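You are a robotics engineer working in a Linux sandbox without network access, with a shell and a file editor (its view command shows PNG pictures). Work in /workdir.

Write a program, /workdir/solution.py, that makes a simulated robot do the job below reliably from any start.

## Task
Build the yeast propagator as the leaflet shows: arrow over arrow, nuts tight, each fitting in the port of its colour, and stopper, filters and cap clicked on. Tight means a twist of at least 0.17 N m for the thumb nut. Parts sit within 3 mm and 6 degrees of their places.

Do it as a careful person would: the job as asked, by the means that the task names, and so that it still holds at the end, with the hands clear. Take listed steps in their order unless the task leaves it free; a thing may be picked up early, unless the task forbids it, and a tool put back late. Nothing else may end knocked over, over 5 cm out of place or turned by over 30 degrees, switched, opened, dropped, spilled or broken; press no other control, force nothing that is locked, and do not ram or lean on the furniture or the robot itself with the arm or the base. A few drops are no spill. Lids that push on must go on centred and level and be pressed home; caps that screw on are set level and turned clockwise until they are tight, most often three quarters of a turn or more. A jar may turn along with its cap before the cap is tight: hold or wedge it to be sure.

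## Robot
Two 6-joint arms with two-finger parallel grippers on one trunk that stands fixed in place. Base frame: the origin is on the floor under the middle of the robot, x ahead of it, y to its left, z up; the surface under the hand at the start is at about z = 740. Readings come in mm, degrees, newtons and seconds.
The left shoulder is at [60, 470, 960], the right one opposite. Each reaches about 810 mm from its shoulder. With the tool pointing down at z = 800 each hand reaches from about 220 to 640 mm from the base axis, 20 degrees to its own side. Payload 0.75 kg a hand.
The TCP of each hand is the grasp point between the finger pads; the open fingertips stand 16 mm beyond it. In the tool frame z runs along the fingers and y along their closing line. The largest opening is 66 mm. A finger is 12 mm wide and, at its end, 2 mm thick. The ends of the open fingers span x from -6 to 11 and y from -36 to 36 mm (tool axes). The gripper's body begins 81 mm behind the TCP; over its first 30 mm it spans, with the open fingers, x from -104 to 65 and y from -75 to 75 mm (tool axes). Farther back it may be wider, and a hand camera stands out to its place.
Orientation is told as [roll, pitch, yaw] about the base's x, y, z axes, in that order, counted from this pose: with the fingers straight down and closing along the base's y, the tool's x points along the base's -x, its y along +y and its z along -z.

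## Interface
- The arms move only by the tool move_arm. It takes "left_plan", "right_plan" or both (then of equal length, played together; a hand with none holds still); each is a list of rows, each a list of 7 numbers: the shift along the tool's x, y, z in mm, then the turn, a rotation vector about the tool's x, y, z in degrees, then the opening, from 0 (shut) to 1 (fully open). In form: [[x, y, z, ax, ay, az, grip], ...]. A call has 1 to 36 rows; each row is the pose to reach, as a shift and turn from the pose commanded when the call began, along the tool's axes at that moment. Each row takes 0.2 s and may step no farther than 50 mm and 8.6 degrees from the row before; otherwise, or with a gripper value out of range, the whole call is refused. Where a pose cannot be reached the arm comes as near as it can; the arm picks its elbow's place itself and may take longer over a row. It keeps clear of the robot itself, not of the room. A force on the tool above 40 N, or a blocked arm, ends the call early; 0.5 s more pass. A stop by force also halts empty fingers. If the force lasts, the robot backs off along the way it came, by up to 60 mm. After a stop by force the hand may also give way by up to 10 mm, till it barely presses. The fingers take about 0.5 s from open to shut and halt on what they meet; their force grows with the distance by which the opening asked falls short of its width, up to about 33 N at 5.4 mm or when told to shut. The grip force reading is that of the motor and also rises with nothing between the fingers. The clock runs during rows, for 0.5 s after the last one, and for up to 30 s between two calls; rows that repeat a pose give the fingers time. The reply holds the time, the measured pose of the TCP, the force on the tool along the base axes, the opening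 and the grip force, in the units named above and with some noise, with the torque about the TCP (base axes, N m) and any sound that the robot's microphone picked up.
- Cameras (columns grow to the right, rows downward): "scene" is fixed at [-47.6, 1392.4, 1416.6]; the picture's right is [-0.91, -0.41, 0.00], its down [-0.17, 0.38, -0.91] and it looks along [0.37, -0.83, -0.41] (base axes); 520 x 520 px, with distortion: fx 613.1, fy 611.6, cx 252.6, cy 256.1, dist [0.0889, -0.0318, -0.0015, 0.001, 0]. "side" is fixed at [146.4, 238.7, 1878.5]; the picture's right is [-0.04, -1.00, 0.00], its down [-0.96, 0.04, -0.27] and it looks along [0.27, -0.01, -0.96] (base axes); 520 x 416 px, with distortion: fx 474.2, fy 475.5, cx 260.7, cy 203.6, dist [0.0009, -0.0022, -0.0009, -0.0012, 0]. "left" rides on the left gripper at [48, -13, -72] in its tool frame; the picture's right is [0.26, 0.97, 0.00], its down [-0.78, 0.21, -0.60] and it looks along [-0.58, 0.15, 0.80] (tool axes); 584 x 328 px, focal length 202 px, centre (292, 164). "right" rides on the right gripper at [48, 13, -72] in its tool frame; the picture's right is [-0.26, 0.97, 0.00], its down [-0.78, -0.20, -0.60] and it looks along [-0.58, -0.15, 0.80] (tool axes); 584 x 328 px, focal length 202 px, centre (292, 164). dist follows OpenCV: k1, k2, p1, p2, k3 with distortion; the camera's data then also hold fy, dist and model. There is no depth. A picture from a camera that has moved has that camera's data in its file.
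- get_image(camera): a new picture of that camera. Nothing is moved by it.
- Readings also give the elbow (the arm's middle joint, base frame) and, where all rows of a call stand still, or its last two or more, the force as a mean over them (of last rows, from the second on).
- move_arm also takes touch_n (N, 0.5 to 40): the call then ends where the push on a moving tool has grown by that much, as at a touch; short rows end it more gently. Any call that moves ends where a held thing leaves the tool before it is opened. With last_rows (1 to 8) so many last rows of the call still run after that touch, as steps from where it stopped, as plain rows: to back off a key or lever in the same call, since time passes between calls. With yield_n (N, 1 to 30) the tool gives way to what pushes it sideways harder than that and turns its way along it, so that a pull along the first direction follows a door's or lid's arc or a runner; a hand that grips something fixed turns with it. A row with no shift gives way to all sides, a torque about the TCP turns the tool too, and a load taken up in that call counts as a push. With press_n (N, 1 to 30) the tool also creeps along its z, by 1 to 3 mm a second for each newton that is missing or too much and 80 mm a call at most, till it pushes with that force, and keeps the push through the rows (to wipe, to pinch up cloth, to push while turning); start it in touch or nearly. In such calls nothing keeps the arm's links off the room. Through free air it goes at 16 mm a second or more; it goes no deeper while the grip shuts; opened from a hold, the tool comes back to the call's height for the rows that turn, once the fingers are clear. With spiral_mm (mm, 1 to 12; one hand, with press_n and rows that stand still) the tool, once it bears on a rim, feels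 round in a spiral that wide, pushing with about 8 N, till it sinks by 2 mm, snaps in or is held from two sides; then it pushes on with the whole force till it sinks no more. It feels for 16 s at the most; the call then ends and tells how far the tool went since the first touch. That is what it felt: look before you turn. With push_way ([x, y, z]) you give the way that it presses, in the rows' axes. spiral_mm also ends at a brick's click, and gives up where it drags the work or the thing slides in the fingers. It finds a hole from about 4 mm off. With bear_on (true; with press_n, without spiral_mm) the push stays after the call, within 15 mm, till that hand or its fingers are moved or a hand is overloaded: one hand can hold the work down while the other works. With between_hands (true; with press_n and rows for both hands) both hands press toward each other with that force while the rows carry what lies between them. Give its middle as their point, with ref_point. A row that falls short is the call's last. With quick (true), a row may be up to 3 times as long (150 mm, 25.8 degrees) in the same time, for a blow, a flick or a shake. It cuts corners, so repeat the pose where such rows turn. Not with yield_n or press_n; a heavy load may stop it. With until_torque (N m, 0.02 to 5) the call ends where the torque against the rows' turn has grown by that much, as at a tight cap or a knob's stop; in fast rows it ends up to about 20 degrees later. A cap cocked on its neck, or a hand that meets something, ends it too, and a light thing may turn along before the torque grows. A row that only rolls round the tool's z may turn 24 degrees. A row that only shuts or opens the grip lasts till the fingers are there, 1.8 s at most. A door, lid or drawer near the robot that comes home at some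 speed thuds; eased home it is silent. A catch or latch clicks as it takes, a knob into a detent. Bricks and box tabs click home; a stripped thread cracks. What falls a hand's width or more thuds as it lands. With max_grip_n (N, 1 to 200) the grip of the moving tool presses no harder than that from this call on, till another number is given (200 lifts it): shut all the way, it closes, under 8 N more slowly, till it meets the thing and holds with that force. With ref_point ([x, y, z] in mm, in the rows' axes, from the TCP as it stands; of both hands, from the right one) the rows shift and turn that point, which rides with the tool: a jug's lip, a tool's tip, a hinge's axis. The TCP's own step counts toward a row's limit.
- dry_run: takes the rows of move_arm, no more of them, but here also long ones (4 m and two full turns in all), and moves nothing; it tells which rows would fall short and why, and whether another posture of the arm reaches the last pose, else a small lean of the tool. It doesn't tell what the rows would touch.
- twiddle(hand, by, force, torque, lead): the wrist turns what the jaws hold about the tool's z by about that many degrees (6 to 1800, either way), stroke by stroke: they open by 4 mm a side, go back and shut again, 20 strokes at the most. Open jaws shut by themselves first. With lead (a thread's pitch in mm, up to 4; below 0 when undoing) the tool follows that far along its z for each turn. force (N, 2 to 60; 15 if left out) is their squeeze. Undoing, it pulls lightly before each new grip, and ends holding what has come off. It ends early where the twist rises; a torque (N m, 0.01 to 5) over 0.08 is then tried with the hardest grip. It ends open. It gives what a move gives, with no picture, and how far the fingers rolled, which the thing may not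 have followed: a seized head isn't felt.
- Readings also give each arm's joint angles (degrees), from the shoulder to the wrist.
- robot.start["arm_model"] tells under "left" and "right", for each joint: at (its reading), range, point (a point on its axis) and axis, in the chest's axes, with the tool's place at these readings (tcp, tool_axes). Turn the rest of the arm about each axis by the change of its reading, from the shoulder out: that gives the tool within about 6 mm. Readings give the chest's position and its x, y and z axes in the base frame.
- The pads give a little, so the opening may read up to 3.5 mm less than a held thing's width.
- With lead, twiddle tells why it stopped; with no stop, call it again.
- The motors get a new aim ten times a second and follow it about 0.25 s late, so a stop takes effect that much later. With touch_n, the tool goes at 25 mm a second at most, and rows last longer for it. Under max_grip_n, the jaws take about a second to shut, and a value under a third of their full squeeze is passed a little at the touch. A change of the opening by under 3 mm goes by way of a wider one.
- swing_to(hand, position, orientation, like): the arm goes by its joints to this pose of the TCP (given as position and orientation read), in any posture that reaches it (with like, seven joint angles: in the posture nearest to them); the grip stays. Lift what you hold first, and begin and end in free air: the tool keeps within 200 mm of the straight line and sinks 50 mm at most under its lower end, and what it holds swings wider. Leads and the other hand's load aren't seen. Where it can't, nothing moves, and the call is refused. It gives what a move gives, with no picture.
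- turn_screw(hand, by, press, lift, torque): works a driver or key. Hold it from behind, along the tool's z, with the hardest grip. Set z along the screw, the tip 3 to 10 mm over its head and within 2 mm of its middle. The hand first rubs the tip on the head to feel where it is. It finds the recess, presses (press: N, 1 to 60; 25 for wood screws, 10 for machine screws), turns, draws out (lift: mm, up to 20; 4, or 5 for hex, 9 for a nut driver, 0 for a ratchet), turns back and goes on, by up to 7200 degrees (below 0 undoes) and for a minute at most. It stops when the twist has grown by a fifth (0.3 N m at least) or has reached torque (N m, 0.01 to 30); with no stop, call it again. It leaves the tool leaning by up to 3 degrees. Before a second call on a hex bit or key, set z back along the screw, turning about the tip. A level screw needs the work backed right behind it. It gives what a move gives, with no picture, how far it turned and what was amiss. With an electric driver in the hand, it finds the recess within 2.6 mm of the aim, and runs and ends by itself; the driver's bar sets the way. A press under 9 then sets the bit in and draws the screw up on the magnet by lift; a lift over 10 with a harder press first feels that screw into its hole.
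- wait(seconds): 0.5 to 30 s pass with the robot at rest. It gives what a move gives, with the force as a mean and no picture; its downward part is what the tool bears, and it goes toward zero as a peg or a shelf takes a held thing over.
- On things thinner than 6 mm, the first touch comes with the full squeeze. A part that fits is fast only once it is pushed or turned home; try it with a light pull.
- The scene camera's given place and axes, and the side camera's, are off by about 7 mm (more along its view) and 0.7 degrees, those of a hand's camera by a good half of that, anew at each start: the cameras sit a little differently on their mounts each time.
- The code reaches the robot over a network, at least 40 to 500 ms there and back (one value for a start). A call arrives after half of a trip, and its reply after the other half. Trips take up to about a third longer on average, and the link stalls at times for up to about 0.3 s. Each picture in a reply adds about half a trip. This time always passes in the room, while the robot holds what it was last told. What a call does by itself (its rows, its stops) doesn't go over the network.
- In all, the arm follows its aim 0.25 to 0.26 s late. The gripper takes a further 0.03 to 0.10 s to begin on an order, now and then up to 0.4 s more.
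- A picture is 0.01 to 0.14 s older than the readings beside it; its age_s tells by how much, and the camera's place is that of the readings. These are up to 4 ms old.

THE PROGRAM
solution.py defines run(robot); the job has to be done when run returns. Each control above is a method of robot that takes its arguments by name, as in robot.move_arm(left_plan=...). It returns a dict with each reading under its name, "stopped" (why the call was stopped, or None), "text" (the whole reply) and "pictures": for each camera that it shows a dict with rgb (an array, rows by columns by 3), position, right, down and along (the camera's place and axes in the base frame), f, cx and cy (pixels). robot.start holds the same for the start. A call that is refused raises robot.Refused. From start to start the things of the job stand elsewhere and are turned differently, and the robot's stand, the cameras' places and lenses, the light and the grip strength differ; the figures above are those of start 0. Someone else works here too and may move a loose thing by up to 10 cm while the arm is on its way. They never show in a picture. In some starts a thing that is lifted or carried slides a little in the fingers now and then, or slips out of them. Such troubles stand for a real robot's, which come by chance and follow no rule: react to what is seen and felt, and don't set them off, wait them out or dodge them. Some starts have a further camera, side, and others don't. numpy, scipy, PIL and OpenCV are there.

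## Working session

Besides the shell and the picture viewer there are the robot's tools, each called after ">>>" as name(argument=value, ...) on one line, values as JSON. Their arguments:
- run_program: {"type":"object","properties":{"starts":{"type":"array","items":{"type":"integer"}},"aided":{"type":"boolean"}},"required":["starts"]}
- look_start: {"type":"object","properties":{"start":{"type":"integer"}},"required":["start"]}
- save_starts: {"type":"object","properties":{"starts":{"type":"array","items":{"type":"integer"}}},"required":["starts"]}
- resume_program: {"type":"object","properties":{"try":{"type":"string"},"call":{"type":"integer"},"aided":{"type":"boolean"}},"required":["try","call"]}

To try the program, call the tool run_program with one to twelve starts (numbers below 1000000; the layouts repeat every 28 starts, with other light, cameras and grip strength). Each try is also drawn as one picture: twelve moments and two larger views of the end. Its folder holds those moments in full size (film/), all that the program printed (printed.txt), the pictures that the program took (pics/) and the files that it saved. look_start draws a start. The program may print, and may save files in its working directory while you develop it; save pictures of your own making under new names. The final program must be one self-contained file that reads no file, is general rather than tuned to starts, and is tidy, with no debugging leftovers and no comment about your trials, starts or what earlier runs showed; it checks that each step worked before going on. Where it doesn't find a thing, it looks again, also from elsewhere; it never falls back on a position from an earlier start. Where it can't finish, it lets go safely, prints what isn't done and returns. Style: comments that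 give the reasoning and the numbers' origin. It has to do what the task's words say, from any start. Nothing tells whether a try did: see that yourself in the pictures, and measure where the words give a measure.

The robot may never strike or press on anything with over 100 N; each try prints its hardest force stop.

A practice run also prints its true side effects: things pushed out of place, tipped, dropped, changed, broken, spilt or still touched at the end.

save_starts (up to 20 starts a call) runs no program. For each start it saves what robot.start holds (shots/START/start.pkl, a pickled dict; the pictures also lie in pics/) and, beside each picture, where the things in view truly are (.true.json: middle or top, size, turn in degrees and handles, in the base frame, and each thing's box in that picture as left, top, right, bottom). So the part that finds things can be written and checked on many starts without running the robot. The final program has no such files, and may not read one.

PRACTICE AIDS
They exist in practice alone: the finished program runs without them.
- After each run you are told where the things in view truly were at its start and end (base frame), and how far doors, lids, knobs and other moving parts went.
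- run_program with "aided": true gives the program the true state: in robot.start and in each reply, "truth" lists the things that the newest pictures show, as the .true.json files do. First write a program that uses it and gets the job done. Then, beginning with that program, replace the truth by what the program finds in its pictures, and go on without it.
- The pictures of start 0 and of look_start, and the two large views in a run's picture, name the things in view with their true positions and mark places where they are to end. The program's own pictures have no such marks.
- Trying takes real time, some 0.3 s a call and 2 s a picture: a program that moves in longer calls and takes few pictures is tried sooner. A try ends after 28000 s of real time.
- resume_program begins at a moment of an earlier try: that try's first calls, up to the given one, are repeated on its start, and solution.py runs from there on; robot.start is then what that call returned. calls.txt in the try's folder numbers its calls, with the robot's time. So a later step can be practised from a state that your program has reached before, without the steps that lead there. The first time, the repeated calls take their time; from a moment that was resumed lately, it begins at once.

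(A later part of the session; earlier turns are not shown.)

```bash
cd /workdir && cat src/a_geometry.py src/b_shapes.py
```

```text
"""Builds the yeast propagator of the leaflet with two soft arms and their hand cameras.

The arms' readings are off by several degrees, while the fits leave half a millimetre. So the
program first calibrates each arm against the parts themselves, and then keeps one estimate of
arms and parts that every further picture refines. Lengths are in mm, angles in degrees.
"""
import contextlib
import copy
import functools
import itertools

import cv2
import numpy as np
from scipy.optimize import nnls
from scipy.spatial import ConvexHull
from scipy.spatial.transform import Rotation

TABLE = 740.0
RAD = np.pi / 180
X, Y, Z = np.eye(3)
norm = np.linalg.norm
log = keep = lambda *a: None  # DEBUG


class Trouble(Exception):
    """A step did not work out; the text tells how."""


# ---------------------------------------------------------------------------- poses

def pose(at=(0, 0, 0), turn=(0, 0, 0)):
    """A 4 x 4 pose from a place and a rotation vector."""
    T = np.eye(4)
    T[:3, :3] = cv2.Rodrigues(np.asarray(turn, float) * RAD)[0]
    T[:3, 3] = at
    return T


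def spin(axis, angle):
    return pose(turn=axis * angle)


def inverse(T):
    out = np.eye(4)
    out[:3, :3] = T[:3, :3].T
    out[:3, 3] = -T[:3, 3] @ T[:3, :3]
    return out


def carry(T, points):
    return np.asarray(points, float) @ T[:3, :3].T + T[:3, 3]


def turn_of(T):
    return Rotation.from_matrix(T[:3, :3]).as_rotvec(degrees=True)


def placed(T, at):
    out = T.copy()
    out[:3, 3] = at
    return out


def shifted(T, by):
    return placed(T, T[:3, 3] + by)


def bearing(v):
    return np.arctan2(v[1], v[0]) / RAD


def polar(radius, angle, z=0.0):
    angle = np.asarray(angle, float) * RAD
    return np.stack(np.broadcast_arrays(radius * np.cos(angle), radius * np.sin(angle), z), -1)


def wrap(angle, period=360):
    return (angle + period / 2) % period - period / 2


def lean(T):
    """Angle between a pose's z axis and the vertical."""
    return np.arccos(np.clip(T[2, 2], -1, 1)) / RAD


# ---------------------------------------------------------------------------- kinematics

DOWN = spin(Y, 180)                    # the tool's orientation that reads [0, 0, 0]
UPPER_ARM = np.array([59.55, 0, 300])  # link lengths, from the joints' places in arm_model
FOREARM = 300.0
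HAND = 199.8
LOWEST = np.array([-170, -101, 5, -170, -101, -168.])    # the joints' ranges, less a margin
HIGHEST = np.array([170, 67.5, 175, 170, 122, 168.])


def hand(at, heading, tilt=0.0):
    """A tool pose with a level closing line. The fingers lean by tilt towards the heading."""
    return pose(at, Z * heading) @ spin(Y, -tilt) @ DOWN


def heading_of(T):
    return wrap(bearing(T[:3, 1]) - 90)


def forward(q):
    """Tool pose, joint axes and points on them for joint angles q, seen from the shoulder."""
    T, axes, points = np.eye(4), [], []
    links = (0 * Z, UPPER_ARM, FOREARM * Z, 0 * Z, 0 * Z, 0 * Z)
    for axis, angle, link in zip((Z, Y, Y, Z, Y, Z), q, (0 * Z,) + links):
        T = T @ pose(link, axis * angle)
        axes.append(T[:3, :3] @ axis)
        points.append(T[:3, 3])
    return T @ pose(HAND * Z), np.array(axes), np.array(points)


def backward(T, roll=0.0):
    """Joint angles for a tool pose seen from the shoulder, and the reach that is left over. Of the
    wrist's two postures it takes the one whose forearm roll is nearer to roll."""
    wrist = T[:3, 3] - HAND * T[:3, 2]
    upper, far = norm(UPPER_ARM), norm(wrist)
    crook = np.arctan2(UPPER_ARM[0], UPPER_ARM[2])
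    bend = np.arccos(np.clip((far ** 2 - upper ** 2 - FOREARM ** 2) / (2 * upper * FOREARM), -1, 1))
    shoulder = (np.arctan2(norm(wrist[:2]), wrist[2]) - crook
                - np.arctan2(FOREARM * np.sin(bend), upper + FOREARM * np.cos(bend)))
    q = [bearing(wrist), shoulder / RAD, (bend + crook) / RAD]
    rest = inverse(spin(Z, q[0]) @ spin(Y, q[1] + q[2])) @ T
    side = 1 if rest[:3, 2] @ polar(1, roll) >= 0 else -1
    q += [bearing(side * rest[:2, 2]), side * lean(rest), bearing(side * rest[2, :2] * (-1, 1))]
    return np.array(q), upper + FOREARM - far


# ---------------------------------------------------------------------------- shapes

def tube(radius, low, high, edges='', bore=0.0, at=(0, 0)):
    """An upright tube. Edges that show in pictures: top, bottom, inner top, inner foot, sides."""
    return (at[0], at[1], bore, radius, low, high), edges


def block(low, high, turn=0.0):
    return carry(spin(Z, turn), list(itertools.product(*zip(low, high))))


def around(make, count):
    """What make(angle) gives, for count equal angles."""
    return [item for k in range(count) for item in make(360 * k / count)]


def arrow(z):
    corners = [(-90.3, 0, z), (-75.3, 9, z), (-75.3, -9, z)]
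    return list(itertools.combinations(corners, 2))


class Shape:
    """Tubes and convex blocks that hide what lies behind them, and edges to fit to pictures."""
    GAP = 0.75      # spacing of the points on the edges

    def __init__(self, tubes=(), blocks=(), lines=(), clear=False):
        self.tubes = np.array([t for t, _ in tubes], float).reshape(-1, 6)
        self.planes = [np.unique(ConvexHull(b).equations.round(5), axis=0) for b in blocks]
        self.clear = clear
        rows = []       # point, tangent, count along the edge, signed radius on a side, edge number
        for (x, y, bore, radius, low, high), edges in tubes:
            centre = np.array([x, y, 0])
            for mark, r, z in (('t', radius, high), ('b', radius, low), ('i', bore, high), ('f', bore, low)):
                if mark in edges:
                    a = np.linspace(0, 360, int(2 * np.pi * r / self.GAP), endpoint=False)
                    self._edge(rows, centre + polar(r, a, z), polar(1, a + 90))
            for r in (radius, -radius) if 's' in edges else ():
                self._edge(rows, self._between(centre + low * Z, centre + high * Z), Z, r)
        for a, b in np.array(lines, float).reshape(-1, 2, 3):
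            self._edge(rows, self._between(a, b), (b - a) / norm(b - a))
        self.edges = np.vstack(rows) if rows else np.zeros((0, 9))
        skin = [np.array([x, y, 0]) + polar(radius, np.linspace(0, 360, 8 + int(radius * 1.3)), z)
                for x, y, _, radius, low, high in self.tubes
                for z in np.linspace(low, high, 2 + int((high - low) / 8))]
        for b in blocks:
            hull = ConvexHull(b)
            skin += [np.linspace(b[i], b[j], 2 + int(norm(b[i] - b[j]) / 6))
                     for face in hull.simplices for i, j in itertools.combinations(face, 2)]
        self.skin = np.unique(np.vstack(skin + [self.edges[::8, :3]]).round(1), axis=0)
        self.middle = (self.skin.min(0) + self.skin.max(0)) / 2
        self.size = norm(self.skin - self.middle, axis=1).max()

    def _between(self, a, b):
        """Points along a straight edge, short of its corners."""
        step = (b - a) / norm(b - a)
        return a + np.arange(1, norm(b - a) - 0.99, self.GAP)[:, None] * step

    @staticmethod
    def _edge(rows, points, tangent, side=0.0):
        part = np.zeros((len(points), 9))
        part[:, :3], part[:, 3:6], part[:, 6] = points, tangent, np.arange(len(points))
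        part[:, 7:] = side, len(rows)
        rows.append(part)

    def outline(self, eye, gap):
        """Edge points about gap apart, as seen from eye, with their tangents and edge numbers."""
        rows = self.edges[self.edges[:, 6] % max(1, round(gap / self.GAP)) == 0]
        away = eye[:2] - rows[:, :2]
        far = norm(away, axis=1) + 1e-9
        angle = np.arctan2(away[:, 1], away[:, 0]) + np.arccos(np.clip(rows[:, 7] / far, -1, 1))
        points = rows[:, :3] + polar(rows[:, 7], angle / RAD)
        keep = far > 1.5 * abs(rows[:, 7])
        return points[keep], rows[keep, 3:6], rows[keep, 8]

    def hides(self, eye, points, margin):
        """Which points lie behind the shape, grown by margin, as seen from eye."""
        rays = points - eye
        hidden = np.zeros(len(points), bool)
        if len(self.tubes):
            x, y, bore, radius, low, high = self.tubes[:1 if self.clear else None].T
            rise = rays[:, 2:] + 1e-9
            ends = np.clip([(low - margin - eye[2]) / rise, (high + margin - eye[2]) / rise], 0, 1)
            first, last = ends.min(0), ends.max(0)
            x, y = eye[0] - x, eye[1] - y
            a = (rays[:, :2] ** 2).sum(1, keepdims=True) + 1e-9
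            b = rays[:, :1] * x + rays[:, 1:2] * y
            nearest, at_first, at_last = (a * t * t + 2 * b * t + x * x + y * y
                                          for t in (np.clip(-b / a, first, last), first, last))
            in_bore = (bore > 0) & (np.maximum(at_first, at_last) < (bore - margin) ** 2)
            hidden |= ((last > first) & (nearest < (radius + margin) ** 2) & ~in_bore).any(1)
        for planes in self.planes:
            rate = rays @ planes[:, :3].T + 1e-12
            cross = (margin - planes[:, :3] @ eye - planes[:, 3]) / rate
            hidden |= (np.where(rate < 0, cross, 0).max(1).clip(0)
                       < np.where(rate > 0, cross, 1).min(1).clip(None, 1))
        return hidden

    def gaps(self, points):
        """Distances of points from the shape, too small rather than too large."""
        gaps = [(points @ p[:, :3].T + p[:, 3]).max(1) for p in self.planes]
        for x, y, bore, radius, low, high in self.tubes:
            r, z = norm(points[:, :2] - (x, y), axis=1), points[:, 2]
            gaps.append(np.max([r - radius, bore - r, z - high, low - z], axis=0))
        return np.min(gaps, axis=0)


# All sizes are measured in close-ups. Each part's origin is the middle of its lowest face; the x
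# axes of stand and head plate point away from their arrows.
STUDS = polar(83.1, [0, 125, -125])
PORTS = {colour: polar(43.1, angle) for colour, angle in dict(
    red=30, white=90, black=150, yellow=-150, green=-90, blue=-30).items()}
SLOT_PITCH = 46.0
RACK_TOP = 108.0

STAND = Shape([tube(100, 0, 32, 'tb'), tube(96, 32, 34), tube(72, 35.5, 45, 'tbf', bore=65.6)]
              + [tube(5, 36, 139.5, 's', at=s) for s in STUDS]
              + [tube(2.9, 139.5, 160, 's', at=s) for s in STUDS], lines=arrow(35.7))
VESSEL = Shape([tube(65, 0, 5, 'b'), tube(65, 5, 100, 'fs', bore=62), tube(69, 100, 105, 'i', bore=62)], clear=True)
CAGE = Shape([tube(60, 0, 4, 'ti', bore=52), tube(7.5, 0, 12), tube(4, 12, 76, 's')],
             around(lambda a: [block((52, -1, 4), (60, 1, 85), a)], 4),
             around(lambda a: [carry(spin(Z, a), [(9, y, 4), (51, y, 4)]) for y in (-3.7, 3.7)]
                    + [carry(spin(Z, a), [(60, 0, 10), (60, 0, 85)])], 4))
IMPELLER = Shape([tube(9, 0, 28, 'ti', bore=4.5)], around(lambda a: [block((9, -1, 0), (25.7, 1, 12), a)], 6),
                 around(lambda a: [carry(spin(Z, a), [(10, y, 12), (25.7, y, 12)]) for y in (-1, 1)]
                        + [carry(spin(Z, a), [(25.7, 0, 4), (25.7, 0, 12)])], 6))
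GASKET = Shape([tube(61.5, 0, 8, 'f', bore=57), tube(69, 8, 12, 'ti', bore=57)])
PLATE = Shape([tube(96, 0, 6.2, 'tb'), tube(14, 6.2, 28, 'ts', bore=8.2)]
              + [tube(11.4, 6.2, 14, 'tb', bore=6, at=p) for p in PORTS.values()]
              + [tube(3.5, 6, 6.2, 't', at=s) for s in STUDS], lines=arrow(6.2))
NUT = Shape([tube(7.5, 0, 10, 'sb'), tube(12.5, 10, 24.2, 'tbs')])
PROBE = Shape([tube(6, 0, 95, 's'), tube(8.9, 95, 125, 'ts'), tube(5, 125, 135, 'ts')])
PIPE = Shape([tube(3, 0, 80, 's'), tube(6, 86, 98), tube(8.9, 98, 120, 'ts'), tube(4, 120, 131, 'ts')])
CONDENSER = Shape([tube(8, 0, 22, 's'), tube(13.2, 22, 66, 's'), tube(13, 66, 72.4, 'tb'), tube(4, 72.4, 83, 'ts')])
STOPPER = Shape([tube(5.7, 0, 11, 's'), tube(8.6, 11, 25.8, 'tbs')])
EXHAUST_FILTER = Shape([tube(8.8, 0, 18, 's'), tube(19, 18, 24, 'tbs'), tube(3.5, 26, 33.3, 'ts')])
AIR_FILTER = Shape([tube(8.8, 0, 18, 's'), tube(15, 18, 24, 'tbs'), tube(3.3, 26, 33.3, 's')])
CAP = Shape([tube(8.2, 0, 19.2, 'tbs')])
RACK = Shape(blocks=[block((-27, -18, 96), (257, 18, RACK_TOP)), block((-27, -33, 0), (257, 33, 6))]
             + [block((x, -18, 6), (x + 5, 18, 96)) for x in (-27, 252)])
PERIODS = {PLATE: 360, CAGE: 90, IMPELLER: 60}      # the turn after which a part looks the same

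# The gripper in the tool's axes. A finger is a wedge whose inner face is y = 0 at its tip.
FINGER = [np.array([(x, y, z) for xs, ys, z in (((-1.3, 8.4), (0, 2), 16), ((-22, 21), (5, 27), -46))
                    for x in xs for y in ys]), block((-24, 5, -81), (32, 42, -46))]
FINGERS = {side: Shape(blocks=[b * (1, side, 1) for b in FINGER]) for side in (1, -1)}
PALM = Shape(blocks=[block((-28, -75, -115), (32, 75, -78)), block((-30, -32, -240), (30, 32, -115)),
                     block((-111, -22, -138), (-28, 22, -90))])
LENS = Shape(blocks=[block((32, -32, -111), (68, 32, -64))])
OPEN = 65.9
# The outline of the open fingers, as the hand's own camera sees it.
FINGERTIPS = Shape(lines=[(np.array(line) + OPEN / 2 * Y) * (1, side, 1) for side in (1, -1) for line in (
    [(8.38, 1.95, 16), (14.47, 15.06, -14)], [(-1.31, 0, 16), (-11.87, 2.88, -14)], [(-1.31, 0, 16), (8.38, 0, 16)])])
```

```bash
cd /workdir && cat src/c_estimate.py src/d_eye.py
```

```text
# ---------------------------------------------------------------------------- the estimate

def spread(lean=0.0, yaw=0.0, across=0.0, along=0.0):
    """Standard deviations of a frame's turns and shifts, about and along its own axes."""
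    return np.array([lean, lean, yaw, across, across, along], float)


def motions(T, point):
    """Turn and shift of a point, for a degree about and a mm along each axis of a pose."""
    axes = T[:3, :3].T
    return np.block([[axes.T, np.zeros((3, 3))], [np.cross(axes, point - T[:3, 3]).T * RAD, axes.T]])


class World:
    """All frames, with one covariance over the six corrections that each of them may get."""

    def __init__(self):
        self.frames, self.things, self.arms = [], [], []
        self.cov = np.zeros((0, 0))

    def state(self):
        """All that fitting changes, so that a guess can be tried and taken back."""
        return self.cov.copy(), [dict(vars(frame)) for frame in self.frames]

    def restore(self, state):
        self.cov = state[0].copy()
        for frame, values in zip(self.frames, state[1]):
            vars(frame).update(values)

    def absorb(self, effect, information, pull):
        """Kalman step for a measurement of effect @ corrections, given by its normal equations."""
        link = self.cov @ effect.T
        gain = link @ np.linalg.inv(np.eye(6) + information @ effect @ link)
        self.cov -= gain @ information @ link.T
        self.cov = (self.cov + self.cov.T) / 2
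        for frame, step in zip(self.frames, (gain @ pull).reshape(-1, 6)):
            frame.nudge(step)


class Frame:
    """An uncertain pose relative to a parent frame, or to the robot's base."""

    def __init__(self, world, parent, local, sigma):
        self.world, self.parent, self.local = world, parent, local
        self.rows = slice(len(world.cov), len(world.cov) + 6)
        world.frames.append(self)
        world.cov = np.pad(world.cov, (0, 6))
        self.doubt(sigma)

    @property
    def pose(self):
        return self.local if self.parent is None else self.parent.pose @ self.local

    def doubt(self, sigma, keep=1.0):
        """Adds uncertainty, as six standard deviations or as what about() gives. keep is the share
        of the former error that lasts."""
        cov = self.world.cov
        cov[self.rows] *= keep
        cov[:, self.rows] *= keep
        root = np.diag(sigma) if np.ndim(sigma) == 1 else sigma
        cov[self.rows, self.rows] += root @ root.T

    def about(self, T, sigma):
        """Standard deviations about and along the axes of another pose, in this frame's terms."""
        T = inverse(self.pose) @ T
        return motions(T, np.zeros(3)) * sigma

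    def attach(self, parent, sigma, at=None):
        """Hangs the frame on another parent, at a pose in the base frame or where it is."""
        at = self.pose if at is None else at
        self.parent = parent
        self.local = at if parent is None else inverse(parent.pose) @ at
        self.doubt(sigma, keep=0)

    def nudge(self, step):
        self.local = self.local @ pose(step[3:], step[:3])

    def motions(self, point):
        """How a point that rides on this frame moves with each of the frame's corrections."""
        return motions(self.pose, point)

    def effect(self, point):
        """The same for all corrections in the world, through the chain of parents."""
        out = np.zeros((6, len(self.world.cov))) if self.parent is None else self.parent.effect(point)
        out[:, self.rows] = self.motions(point)
        return out


class Chain(Frame):
    """An arm from shoulder to tool. Its six corrections are the offsets of the joints' readings."""

    def __init__(self, world, parent, sigma):
        super().__init__(world, parent, np.eye(4), sigma)
        self.offsets = np.zeros(6)
        self.read(np.zeros(6))

    def read(self, q):
        self.q = q
        self.local, self.axes, self.points = forward(q + self.offsets)

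    def nudge(self, step):
        self.offsets = self.offsets + step
        self.read(self.q)

    def motions(self, point):
        T = self.parent.pose
        axes = self.axes @ T[:3, :3].T
        return np.vstack([axes.T, np.cross(axes, point - carry(T, self.points)).T * RAD])


class Thing(Frame):
    """A frame with a shape. Its play is how far it may have moved without the program's doing."""

    def __init__(self, world, name, shape, parent, local, sigma):
        super().__init__(world, parent, local, sigma)
        self.name, self.shape, self.play = name, shape, spread()

    @property
    def middle(self):
        return carry(self.pose, self.shape.middle)


# ---------------------------------------------------------------------------- pictures

class View:
    """One picture of a hand camera, with the readings of both arms at that moment."""
    STEP = 0.5      # px between the samples across an edge
    SAMPLES = np.random.default_rng(0).normal(size=(6, 700))

    def __init__(self, arm, picture):
        self.arm, self.world = arm, arm.world
        self.rgb, self.f = picture['rgb'], picture['f']
        self.centre = np.array([picture['cx'], picture['cy']]) - 0.5    # pixel 0 spans 0 to 1
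        self.limits = np.array(self.rgb.shape[1::-1]) - 1
        self.readings = [(a, a.chain.q, a.width) for a in self.world.arms]

    def recall(self):
        for arm, q, width in self.readings:
            arm.read(q, width)

    def balanced(self, blur=0.6):
        """The picture with its colour cast taken out, scaled so that the table's brightness is 1."""
        return cv2.GaussianBlur(self.rgb * self.arm.gains.astype(np.float32), (0, 0), blur)

    def image(self):
        return self.balanced()

    def pixels(self, points, camera):
        p = carry(inverse(camera), points)
        return p[..., :2] / np.maximum(p[..., 2:], 1e-3) * self.f + self.centre

    def shows(self, pixels, border=3):
        return ((pixels > border) & (pixels < self.limits - border)).all(-1)

    def unhidden(self, points, eye, things, own=None):
        """Which points neither a thing nor a gripper hides."""
        solids = [(t.shape, t.pose, -0.3 if t is own else 0.0) for t in things if t is own or not t.shape.clear]
        solids += [(shape, T, 1.2 if arm is self.arm else 3.0) for arm in self.world.arms
                   for shape, T in arm.gripper(arm.tool.pose, arm.width)]
        rays = points - eye
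        lengths = norm(rays, axis=1)
        seen = np.ones(len(points), bool)
        for shape, T, margin in solids:
            centre = carry(T, shape.middle) - eye
            along = (rays @ centre / lengths).clip(0, lengths)
            near = seen & (centre @ centre - 2 * along * (rays @ centre / lengths) + along ** 2
                           < (shape.size + 4) ** 2)
            if near.any():
                back = inverse(T)
                seen[near] = ~shape.hides(carry(back, eye), carry(back, points[near]), margin)
        return seen

    def edge_points(self, thing, T, camera):
        """For the thing at pose T: pixels of its visible edges, their normals, and how far each
        moves along its normal when the thing turns about its middle or shifts."""
        eye, middle = camera[:3, 3], carry(T, thing.shape.middle)
        gap = max(2.5 * norm(middle - eye) / self.f, thing.shape.size / 30)
        points, tangents, numbers = thing.shape.outline(carry(inverse(T), eye), gap)
        tangents = tangents @ T[:3, :3].T
        seen = self.shows(self.pixels(carry(T, points), camera))
        if seen.any() and thing.shape is not FINGERTIPS:
            former, thing.local = thing.local, thing.local @ inverse(thing.pose) @ T
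            seen[seen] = self.unhidden(carry(T, points[seen]), eye, self.world.things, thing)
            thing.local = former
        points, tangents = carry(T, points[seen]), tangents[seen]
        pixels = self.pixels(points, camera)
        slopes = np.stack([self.pixels(points + 0.1 * e, camera) - pixels for e in (X, Y, Z)], -1) * 10
        normals = np.einsum('nij,nj->ni', slopes, tangents)[:, ::-1] * (1, -1)
        normals /= norm(normals, axis=1, keepdims=True) + 1e-9
        shift = np.einsum('ni,nij->nj', normals, slopes)
        self.debug_points = points, numbers[seen]  # DEBUG
        return pixels, normals, np.hstack([np.cross(points - middle, shift) * RAD, shift])

    def edges_across(self, pixels, normals, reach, faint):
        """Along each normal: offsets, how surely an edge lies there (0 to 1), and its exact offset."""
        offsets = np.arange(-reach - 1, reach + 1.1, self.STEP)
        colours = 0
        for aside in (-1, 0, 1):
            p = (pixels + aside * normals[:, ::-1] * (1, -1))[:, None] + offsets[:, None] * normals[:, None]
            colours += cv2.remap(self.image, p.astype(np.float32), None, cv2.INTER_LINEAR,
                                 borderMode=cv2.BORDER_REPLICATE) / 3
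        change = colours[:, 3:] - colours[:, :-3]
        grey = change.mean(-1, keepdims=True)
        # Shading changes the brightness and hardly the hue, so a change of hue counts more.
        slope = np.sqrt(grey[..., 0] ** 2 + 3 * ((change - grey) ** 2).sum(-1))
        before, here, after = slope[:, :-2], slope[:, 1:-1], slope[:, 2:]
        offsets = offsets[1:-4] + 1.5 * self.STEP
        contrast = here / (colours[:, 2:-3].mean(-1) + 0.3)
        sure = np.where((here > before) & (here >= after), contrast ** 2 / (contrast ** 2 + faint ** 2), 0)
        exact = offsets + self.STEP * np.clip((before - after) / (2 * (before + after) - 4 * here - 1e-9), -1, 1)
        return offsets, sure.astype(np.float32), exact, contrast

    def best_guess(self, pixels, normals, moves, cov, faint):
        """Tries poses all over the uncertainty, since the nearest edges may be the wrong ones."""
        values, vectors = np.linalg.eigh(cov)
        root = vectors * np.sqrt(values.clip(0))
        moves = moves @ root
        sigma = np.percentile(norm(moves, axis=1), 90)
        if sigma < 0.5:
            return np.zeros(6)
        offsets, sure, _, _ = self.edges_across(pixels, normals, min(3 * sigma + 2, 40) // 1, faint)
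        best, width = np.zeros(6), 1.4
        rows = np.arange(len(pixels))[:, None]
        while width * sigma > 0.4:
            blur = max(0.6, 0.2 * width * sigma) / self.STEP
            near = (cv2.GaussianBlur(sure, (0, 1), blur) * blur * 2.5).clip(0, 1)
            tries = best[:, None] + width * self.SAMPLES
            columns = np.rint((moves @ tries - offsets[0]) / self.STEP).astype(int)
            score = near[rows, columns.clip(0, len(offsets) - 1)].mean(0) - 0.004 * (tries ** 2).sum(0)
            best, width = tries[:, score.argmax()], width * 0.35
        return root @ best

    def match(self, thing):
        """Fits a thing's edges. Gives the share of them that were found and the measurement for
        the estimate, or None where too little of the thing is in view."""
        camera, start, middle = self.arm.camera.pose, thing.pose, thing.middle
        effect = thing.effect(middle) - self.arm.camera.effect(middle)
        cov = effect @ self.world.cov @ effect.T
        step = np.zeros(6)
        faint = 0.02 if thing.shape.clear else 0.035    # the contrast of an edge that counts half
        for tolerance in (None, 1.2, 0.8):
            T = pose(middle + step[3:], step[:3]) @ shifted(start, -middle)
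            pixels, normals, moves = self.edge_points(thing, T, camera)
            if len(pixels) < 12:
                return None
            if tolerance is None:
                step = self.best_guess(pixels, normals, moves, cov, faint)
                continue
            _, sure, exact, contrast = self.edges_across(pixels, normals, 3, faint)
            pick = (np.sqrt(contrast) * (sure > 0) * np.exp(-0.5 * (exact / tolerance) ** 2)).argmax(1)
            sure, found = (a[np.arange(len(pick)), pick] for a in (sure, exact))
            found = found + moves @ step
            # Neighbouring points share their errors, so a thing counts as 40 points of 0.35 px at most.
            worth = min(0.5, 40 / len(pixels)) / 0.35 ** 2
            for _ in range(4):
                miss = found - moves @ step
                weights = sure / (1 + (miss / (0.6 * tolerance)) ** 2) ** 2
                information, pull = worth * (moves.T * weights) @ moves, worth * moves.T @ (weights * found)
                step = np.linalg.solve(np.eye(6) + cov @ information, cov @ pull)
        self.last = thing, pixels, miss, sure, moves, step  # DEBUG
        return np.mean(sure * (abs(miss) < 1.0)), effect, information, pull

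    def fit(self, thing):
        """Lets the estimate learn from a thing's edges if they match, and gives their share."""
        found = self.match(thing)
        if found is not None and found[0] > MATCH:
            self.world.absorb(*found[1:])
        return found and found[0]

    def nearness(self, thing):
        """How large a thing is in the picture; 0 if it is too far or behind the camera."""
        camera, size = self.arm.camera.pose, thing.shape.size
        ray = thing.middle - camera[:3, 3]
        return size / norm(ray) * (len(thing.shape.edges) > 0 and norm(ray) < 420 + size and ray @ camera[:3, 2] > -size)


def track(views, thing, wary):
    """Fits a thing to pictures of one moment, and gives the mean share of its edges that match. If
    one is wary of it, and it matches clearly better elsewhere within its play, it has moved."""
    def attempt(order):
        shares = {view.arm.tool: view.fit(thing) for view in order}
        shares = {tool: share for tool, share in shares.items() if share is not None}
        # The camera of the hand that holds it sees at once whether it has slid.
        return shares and (np.mean(list(shares.values())), shares.get(thing.parent), world.state())

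    world = thing.world
    thing.doubt(thing.play * wary / 10)
    start = world.state()
    if not (first := attempt(views)):
        return None
    share, in_hand, state = first
    if wary and (in_hand or share) < (0.8 if in_hand else 0.65):
        needed = max(share + 0.12, 0.5)
        for order in itertools.permutations(views):
            world.restore(start)
            thing.doubt(thing.play)
            before = thing.pose  # DEBUG
            if (moved := attempt(order)) and moved[0] > needed:
                log('moved', thing.name, share, moved[0], (thing.pose - before)[:3, 3], turn_of(thing.pose @ inverse(before)))  # DEBUG
                needed = share = moved[0]
                state = moved[2]
        world.restore(state)
    return share


def study(views, wary=()):
    """Fits all things in view, the largest first. Gives the shares of their edges that match."""
    near = {thing: [view for view in views if view.nearness(thing)] for thing in views[0].world.things}
    order = sorted(near, key=lambda thing: -max(view.nearness(thing) for view in views))
    shares = {thing: track(near[thing], thing, thing in wary) for thing in order}
    return {thing: share for thing, share in shares.items() if share is not None}


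MATCH = 0.42    # share of a thing's edges that must be found; on the bare table it is about 0.1


# ---------------------------------------------------------------------------- an arm's readings

class Limb:
    """Where an arm truly is: its readings, corrected by what the pictures have taught."""
    SLACK = spread(0.06, 0.06, 0.3, 0.3)    # what joint offsets and camera mount leave unexplained

    def __init__(self, world, side, start):
        self.world, self.side = world, side
        sign = 1 if side == 'left' else -1
        self.signs = np.array([-sign, 1, 0, 1, -sign, 1, -sign])    # of the seven joint readings
        self.shoulder = np.array(start['chest position']).round() + start['arm_model'][side]['point'][1]
        self.base = Frame(world, None, pose(self.shoulder), spread(0.1, 0.1, 2, 2))
        self.chain = Chain(world, self.base, (1.5, 1.5, 1.5, 4, 4, 5))
        self.tool = Frame(world, self.chain, np.eye(4), self.SLACK)
        # The camera's given place, less a small offset of its own, is a reading of the tool's pose.
        read, seen = self.reading(start), self.camera_reading(start['pictures'][side])
        self.mount = placed(inverse(read) @ seen, (48.35, -12.8 * sign, -72.4))
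        self.camera_offset = (seen - read @ self.mount)[:3, 3]
        self.camera = Frame(world, self.tool, self.mount, spread(0.4, 0.4, 2.5, 6))
        self.tips = Thing(world, 'fingertips', FINGERTIPS, self.tool, np.eye(4), spread(0.05, 0.05, 0.1, 0.2))
        self.gains = np.ones(3)
        self.note(start)
        world.arms.append(self)

    def reading(self, reply):
        T = pose(reply[self.side + '_position'])
        T[:3, :3] = Rotation.from_euler('xyz', reply[self.side + '_orientation'], degrees=True).as_matrix()
        return T @ DOWN

    @staticmethod
    def camera_reading(picture):
        u, _, v = np.linalg.svd(np.transpose([picture['right'], picture['down'], picture['along']]))
        T = pose(picture['position'])
        T[:3, :3] = u @ v
        return T

    def joints(self, reading, roll):
        return backward(shifted(reading, -self.shoulder), roll)[0]

    def note(self, reply):
        roll = reply[self.side + '_joint angles'][4] * self.signs[4]
        self.read(self.joints(self.reading(reply), roll), reply[self.side + '_grip_width'])

    def read(self, q, width):
        """Takes new readings. What was learnt about the slack fades as the joints turn."""
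        keep = np.exp(-max(0, norm(q - self.chain.q) - 0.1) / 25)
        self.tool.local = pose(keep * self.tool.local[:3, 3], keep * turn_of(self.tool.local))
        self.tool.doubt(self.SLACK * np.sqrt(1 - keep ** 2), keep)
        self.chain.read(q)
        self.width = width

    def view(self, picture):
        reading = shifted(self.camera_reading(picture), -self.camera_offset) @ inverse(self.mount)
        self.read(self.joints(reading, self.chain.q[3]), self.width)
        return View(self, picture)

    @staticmethod
    def gripper(T, width):
        """The gripper's solids at tool pose T."""
        return [(PALM, T)] + [(FINGERS[s], T @ pose(s * width / 2 * Y)) for s in FINGERS]
```

```bash
cd /workdir && cat src/e_find.py
```

```text
# ---------------------------------------------------------------------------- colours

TABLE_COLOUR = np.array([0.945, 1.095, 0.96])    # relative to grey
TABLE_AREA = np.array([[250, -420], [760, 830]])    # x and y between which parts are looked for
HUES = dict(red=(-15, 8), gasket=(4, 18), orange=(15, 32), yellow=(39, 60), green=(115, 165),
            blue=(200, 235), purple=(250, 290))


def balance(arm, views):
    """Sets a camera's colour gains from the table, which fills most of the work area."""
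    colours = []
    ground = np.mgrid[270:660:10, -300:700:10, TABLE:TABLE + 1].reshape(3, -1).T
    for view in views:
        view.recall()
        pixels = view.pixels(ground, arm.camera.pose)
        columns, rows = pixels[view.shows(pixels)].astype(int).T
        colours.append(view.rgb[rows, columns].astype(float))
    colours = np.vstack(colours)
    colours = colours[colours.mean(1) > 0.55 * np.percentile(colours.mean(1), 85)]     # not the fingers
    tint = colours / colours.mean(1, keepdims=True)
    table = norm(tint - np.median(tint, 0), axis=1) < 0.04
    arm.gains = TABLE_COLOUR / np.median(colours[table], 0)


def paints(view):
    """How much each pixel has of each colour, from 0 to 1."""
    image = view.balanced(0.8)
    hue, saturation, value = cv2.split(cv2.cvtColor(image, cv2.COLOR_RGB2HSV))
    vivid = ((saturation - 0.3) / 0.2).clip(0, 1) * (value > 0.25)
    out = {name: vivid * (abs(wrap(hue - (a + b) / 2)) < (b - a) / 2) for name, (a, b) in HUES.items()}
    light = image.mean(-1)
    greenness = (image[..., 1] - (image[..., 0] + image[..., 2]) / 2) / (light + 0.01)
    out['black'] = ((0.55 - light) / 0.2).clip(0, 1) * (1 - vivid)
    out['grey'] = ((0.12 - greenness) / 0.1).clip(0, 1) * (1 - vivid) * (1 - out['black'])
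    out['white'] = out['grey'] * ((light - 1.0) / 0.2).clip(0, 1)
    out['clear'] = ((0.145 - greenness) / 0.03).clip(-1, 1) * (greenness > 0.06) * (1 - vivid)
    return out


# ---------------------------------------------------------------------------- first calibration

def find_fingers(arm, views):
    """Places a camera by its hand's fingers. They alone stay put in all its views, so the median
    of these shows their outline; flattening the dark tones hides the edges within them."""
    world, outline = arm.world, copy.copy(views[0])
    outline.image = np.median([view.image for view in views], 0).clip(0.35).astype(np.float32)
    outline.recall()
    start, results = world.state(), []
    for depth in range(-12, 16, 3):
        world.restore(start)
        arm.camera.nudge(np.array([0, 0, 0, 0, 0, depth]))
        results.append((outline.fit(arm.tips) or 0, world.state()))
    share, state = max(results, key=lambda r: r[0])
    log('fingers', arm.side, [r[0] for r in results])  # DEBUG
    if share < 0.85:
        raise Trouble(f'the {arm.side} camera does not show its fingers')
    world.restore(state)
    for view in views[:4]:
        view.recall()
        view.fit(arm.tips)


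def spots(view):
    """Small coloured patches that lie whole in the picture: colour and ray in the camera's axes."""
    found, colours = [], paints(view)
    fingers = cv2.morphologyEx((colours['black'] > 0.5).astype(np.uint8), cv2.MORPH_OPEN, np.ones((25, 25)))
    fingers = cv2.dilate(fingers, np.ones((7, 7)))
    for colour in ('red', 'orange', 'yellow', 'green', 'blue', 'purple'):
        mask = (colours[colour] > 0.5).astype(np.uint8)
        for contour in cv2.findContours(mask, cv2.RETR_EXTERNAL, cv2.CHAIN_APPROX_NONE)[0]:
            rim, moments = contour[:, 0], cv2.moments(cv2.convexHull(contour))
            if (20 < moments['m00'] < 1500 and cv2.contourArea(contour) > 0.7 * moments['m00']
                    and view.shows(rim, 1).all() and not fingers[rim[:, 1], rim[:, 0]].any()):
                centre = np.array([moments['m10'], moments['m01']]) / moments['m00']
                found.append((colour, np.append((centre - view.centre) / view.f, 1)))
    return found


def agree(world, views):
    """Corrects the arms until spots of one colour fall on the same places in all the views."""
    seen = [(view, spots(view)) for view in views]
    level = TABLE + 15      # the mean height of ports, arrows and small parts

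    def pairs():
        places, slopes, colours, owners = [], [], [], []
        for number, (view, found) in enumerate(seen):
            view.recall()
            camera = view.arm.camera.pose
            effect = view.arm.camera.effect(camera[:3, 3])
            effect[:, view.arm.tool.rows] = 0
            for colour, ray in found:
                ray = camera[:3, :3] @ ray
                reach = ray * (level - camera[2, 3]) / min(ray[2], -1e-3)
                place = camera[:3, 3] + reach
                if norm(reach) < 520 and 230 < place[0] < 640 and -420 < place[1] < 760:
                    shift = effect[3:] + np.cross(effect[:3].T, reach).T * RAD
                    places.append(place[:2])
                    slopes.append(shift[:2] - np.outer(ray[:2] / ray[2], shift[2]))
                    colours.append(colour)
                    owners.append((number, world.arms.index(view.arm)))
        places, slopes, colours, owners = map(np.array, (places, slopes, colours, owners))
        if len(places) < 12:
            raise Trouble('the survey shows too few parts')
        i, j = np.nonzero((colours[:, None] == colours) & (owners[:, :1] < owners[:, 0]))
        near = norm(places[i] - places[j], axis=1) < 160
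        i, j = i[near], j[near]
        return places[i] - places[j], slopes[i] - slopes[j], owners[i, 1], owners[j, 1]

    def apply(step):
        for frame, part in zip(world.frames, step.reshape(-1, 6)):
            frame.nudge(part)

    prior = np.linalg.inv(world.cov + 1e-9 * np.eye(len(world.cov)))
    total = np.zeros(len(prior))
    gaps, slopes, first, second = pairs()
    for number, arm in enumerate(world.arms):
        # The wrist's offsets are large enough to pair the wrong spots, so they are tried out first.
        own = (first == number) & (second == number)
        tries = np.zeros((len(prior), 9 ** 3))
        tries[arm.chain.rows][3:] = np.mgrid[-10:11:2.5, -10:11:2.5, -10:11:2.5].reshape(3, -1)
        misses = ((gaps[own, :, None] + slopes[own] @ tries) ** 2).sum(1)
        total += tries[:, np.exp(-misses / (2 * 12 ** 2)).sum(0).argmax()]
    apply(total)
    for radius in (20, 16, 13, 10, 8, 6, 5, 4, 4):
        gaps, slopes, _, _ = pairs()
        weights = np.exp(-(gaps ** 2).sum(1) / (2 * radius ** 2)) / (2 * radius ** 2)
        information = np.einsum('p,pai,paj->ij', weights, slopes, slopes) + prior
        step = -np.linalg.solve(information, np.einsum('p,pai,pa->i', weights, slopes, gaps) + prior @ total)
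        total += step
        apply(step)
    world.cov = np.linalg.inv(information)


# ---------------------------------------------------------------------------- finding parts

def ring(colour, height, inner, outer, weight=1.0, at=(0, 0)):
    return colour, height, inner, outer, weight, np.array(at[:2], float)


def patch(colour, height, radius):
    """A patch of a colour with none of it around."""
    return [ring(colour, height, 0, radius - 2), ring(colour, height, radius + 5, radius + 12, -1)]


# What an upright part looks like in slices at its own heights. Rings off the axis tell its yaw.
LOOKS = {
    STAND: [ring('blue', 36, 0, 60, 0.5), ring('blue', 36, 76, 96, 0.5), ring('blue', 36, 66, 72, -0.5),
            ring('blue', 36, 108, 116, -0.5), ring('orange', 36, 0, 5, 0.5, at=(-81, 0))],
    PLATE: [ring('grey', 6, 58, 94), ring('grey', 6, 100, 110, -1), ring('orange', 6, 0, 5, 0.5, at=(-81, 0))],
    GASKET: [ring('gasket', 10, 58, 68)],
    CAGE: [ring('grey', 3, 53, 59, 1.3), ring('grey', 3, 64, 72, -0.7), ring('grey', 3, 25, 47, -0.6)]
          + [ring('grey', 3, 0, 3, 0.03, at=polar(r, a)) for r in (25, 40) for a in (0, 90, 180, 270)],
    VESSEL: [ring('clear', z, a, b, w) for z in (2, 50, 103) for a, b, w in ((45, 63, 0.22), (70, 85, -0.22))],
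    NUT: patch('orange', 18, 12),
    EXHAUST_FILTER: patch('purple', 22, 19),
    CAP: patch('yellow', 12, 8),
    STOPPER: patch('black', 19, 9),
    IMPELLER: [ring('grey', 8, 9, 22, 1.4), ring('grey', 8, 29, 36, -1.4), ring('grey', 28, 5, 8, 0.4)]
              + [ring('grey', 10, 0, 2, 0.02, at=polar(20, a)) for a in range(0, 360, 60)],
    AIR_FILTER: [ring('white', 24, 0, 13), ring('grey', 24, 21, 28, -1)],
}


class Plan:
    """Views laid over each other on level planes: what truly lies in a plane falls together."""
    CELL = 2.0

    def __init__(self, views):
        self.xs, self.ys = (np.arange(a, b, self.CELL) for a, b in zip(*TABLE_AREA + [[-110], [110]]))
        self.grid = np.stack(np.meshgrid(self.xs, self.ys, indexing='ij'), -1)
        self.inside = ((self.grid > TABLE_AREA[0]) & (self.grid < TABLE_AREA[1])).all(-1)
        self.views, self.layers, self.slices = views, [], {}
        for view in views:
            view.recall()
            camera = view.arm.camera.pose
            pixels = np.mgrid[1.5:view.limits[1]:4, 1.5:view.limits[0]:4][::-1].transpose(1, 2, 0)
            rays = np.dstack([(pixels - view.centre) / view.f, np.ones(pixels.shape[:2])]) @ camera[:3, :3].T
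            rays /= norm(rays, axis=2, keepdims=True)
            free = view.unhidden(camera[:3, 3] + 130 * rays.reshape(-1, 3), camera[:3, 3], things=[])
            # Steep and near looks count most: they see the finest and are the least often hidden.
            worth = (free.reshape(rays.shape[:2]) * (-rays[..., 2]).clip(0) ** 3).astype(np.float32)
            worth = cv2.resize(cv2.erode(worth, np.ones((3, 3))), view.rgb.shape[1::-1])
            lens = np.array([[view.f, 0, view.centre[0]], [0, view.f, view.centre[1]], [0, 0, 1]])
            self.layers.append((lens @ inverse(camera)[:3], worth * (250 / (camera[2, 3] - TABLE)) ** 2, paints(view)))

    def slice(self, colour, height):
        """The mean share of a colour over the plane at a height above the table."""
        if (colour, height) not in self.slices:
            total = np.zeros(self.grid.shape, np.float32)
            cells = np.array([[0, self.CELL, self.xs[0]], [self.CELL, 0, self.ys[0]], [0, 0, TABLE + height], [0, 0, 1]])
            for projection, worth, colours in self.layers:
                warp = projection @ cells
                ahead = warp[2, 1] * np.arange(len(self.xs))[:, None] + warp[2, 0] * np.arange(len(self.ys)) > -warp[2, 2]
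                layer = np.dstack([colours[colour] * worth, worth]).astype(np.float32)
                cv2.add(total, cv2.warpPerspective(layer, warp, ahead.shape[::-1], flags=cv2.INTER_LINEAR | cv2.WARP_INVERSE_MAP),
                        total, ahead.view(np.uint8))
            self.slices[colour, height] = total[..., 0] / (total[..., 1] + 0.1)
        return self.slices[colour, height]

    def response(self, colour, height, inner, outer, weight):
        steps = np.arange(-(outer // self.CELL), outer // self.CELL + 1) * self.CELL
        radii = np.hypot(steps[:, None], steps)
        kernel = ((radii >= inner) & (radii <= outer)).astype(np.float32)
        return cv2.filter2D(self.slice(colour, height), -1, kernel * weight / kernel.sum())

    def guesses(self, looks, allowed):
        """The best scores and poses for a part's looks among the allowed cells."""
        anchor = looks[0][5]
        centred = sum(self.response(*r[:5]) for r in looks if (r[5] == anchor).all())
        centred = np.where(allowed & self.inside, centred, -9)
        aside = [(self.response(*r[:5]), r[5] - anchor) for r in looks if (r[5] != anchor).any()]
        yaws, found = np.arange(-180, 180), []
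        for _ in range(4):
            cell = np.unravel_index(centred.argmax(), centred.shape)
            scores = np.full(len(yaws), centred[cell])
            for response, at in aside:
                i, j = np.rint(cell + polar(norm(at), yaws + bearing(at))[:, :2] / self.CELL).astype(int).T
                scores += response[i.clip(0, len(self.xs) - 1), j.clip(0, len(self.ys) - 1)]
            scores = cv2.blur(np.tile(scores, 3)[None], (5, 1))[0, 360:720]
            found.append((scores.max(), pose((*self.grid[cell], TABLE), Z * yaws[scores.argmax()]) @ pose((*-anchor, 0))))
            centred[norm(self.grid - self.grid[cell], axis=-1) < 15] = -9
        return [f for f in found if f[0] > max(f[0] for f in found) - 0.3]

    def free(self, shape, things):
        """The cells where a shape would not stand in one of the things."""
        allowed = np.ones(self.grid.shape[:2], bool)
        radius = footprint(shape) if shape is not RACK else 10
        for thing in things:
            T = thing.pose
            if thing.shape is RACK:
                local = (self.grid - T[:2, 3]) @ T[:2, :2]
                allowed &= (abs(local - (115, 0)) > np.array([140, 25]) + radius - 8).any(-1)
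            elif thing.parent is None:
                allowed &= norm(self.grid - thing.middle[:2], axis=-1) > footprint(thing.shape) + radius - 8
        return allowed

    def locate(self, thing, looks, riders=(), near=None):
        """Puts a thing where its colours are and its edges, or those of what rides on it, match
        best. Tells whether it is there."""
        world = thing.world
        others = [t for t in world.things if t is not thing]
        allowed = self.free(thing.shape, others)
        if near is not None:
            allowed &= norm(self.grid - near[:2], axis=-1) < 140
        turns = any(r[5].any() for r in looks)
        world.things = others + [thing] + [t for t in riders if t not in others]
        start, results = world.state(), []
        for score, T in self.guesses(looks, allowed):
            for yaw in (0, -6, 6) if thing.shape is STAND else (0,):    # pillars look alike
                world.restore(start)
                thing.attach(None, spread(0, 3 * turns, 4, 0), T @ spin(Z, yaw))
                results.append((score, self.match([t for t in (thing, *riders) if len(t.shape.edges)]), world.state()))
        score, share, state = max(results, key=lambda r: r[0] + 2 * r[1])
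        log('locate', thing.name, [(round(a, 2), round(b, 2)) for a, b, _ in results])  # DEBUG
        found = share > MATCH and score > (0.08 if thing.shape is VESSEL else 0.3)
        world.restore(state if found else start)
        if not found:
            world.things = others
        return found

    def confirm(self, thing, parent, seat):
        """Tells whether a lost thing is in a seat, and if so puts it there."""
        world, start = thing.world, thing.world.state()
        world.things.append(thing)
        thing.attach(parent, spread(0.5, 15 * (thing.shape in PERIODS), 0.5, 1.5), parent.pose @ seat)
        if self.match([thing]) > MATCH + 0.1:
            thing.play = spread(1, 0, 1, 1)
            return True
        world.things.pop()
        world.restore(start)
        return False

    def match(self, things):
        """The mean share of edges that match in the views that show the things best."""
        points = np.vstack([carry(t.pose, t.shape.skin[::1 + len(t.shape.skin) // 40]) for t in things])
        others = [t for t in things[0].world.things if t not in things]
        merits = {}
        for view in self.views:
            view.recall()
            camera = view.arm.camera.pose
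            shown = points[view.shows(view.pixels(points, camera))]
            if len(shown):
                merits[view] = (view.unhidden(shown, camera[:3, 3], others).sum()
                                / norm(points.mean(0) - camera[:3, 3]))
        shares = []
        for view in sorted(merits, key=merits.get, reverse=True)[:4]:
            view.recall()
            for thing in things:
                found = view.match(thing)
                if found is not None:
                    shares.append(found[0])
                    view.world.absorb(*found[1:])
        return np.mean(shares) if shares else 0.0


def footprint(shape):
    return norm(shape.skin[:, :2], axis=1).max()
```

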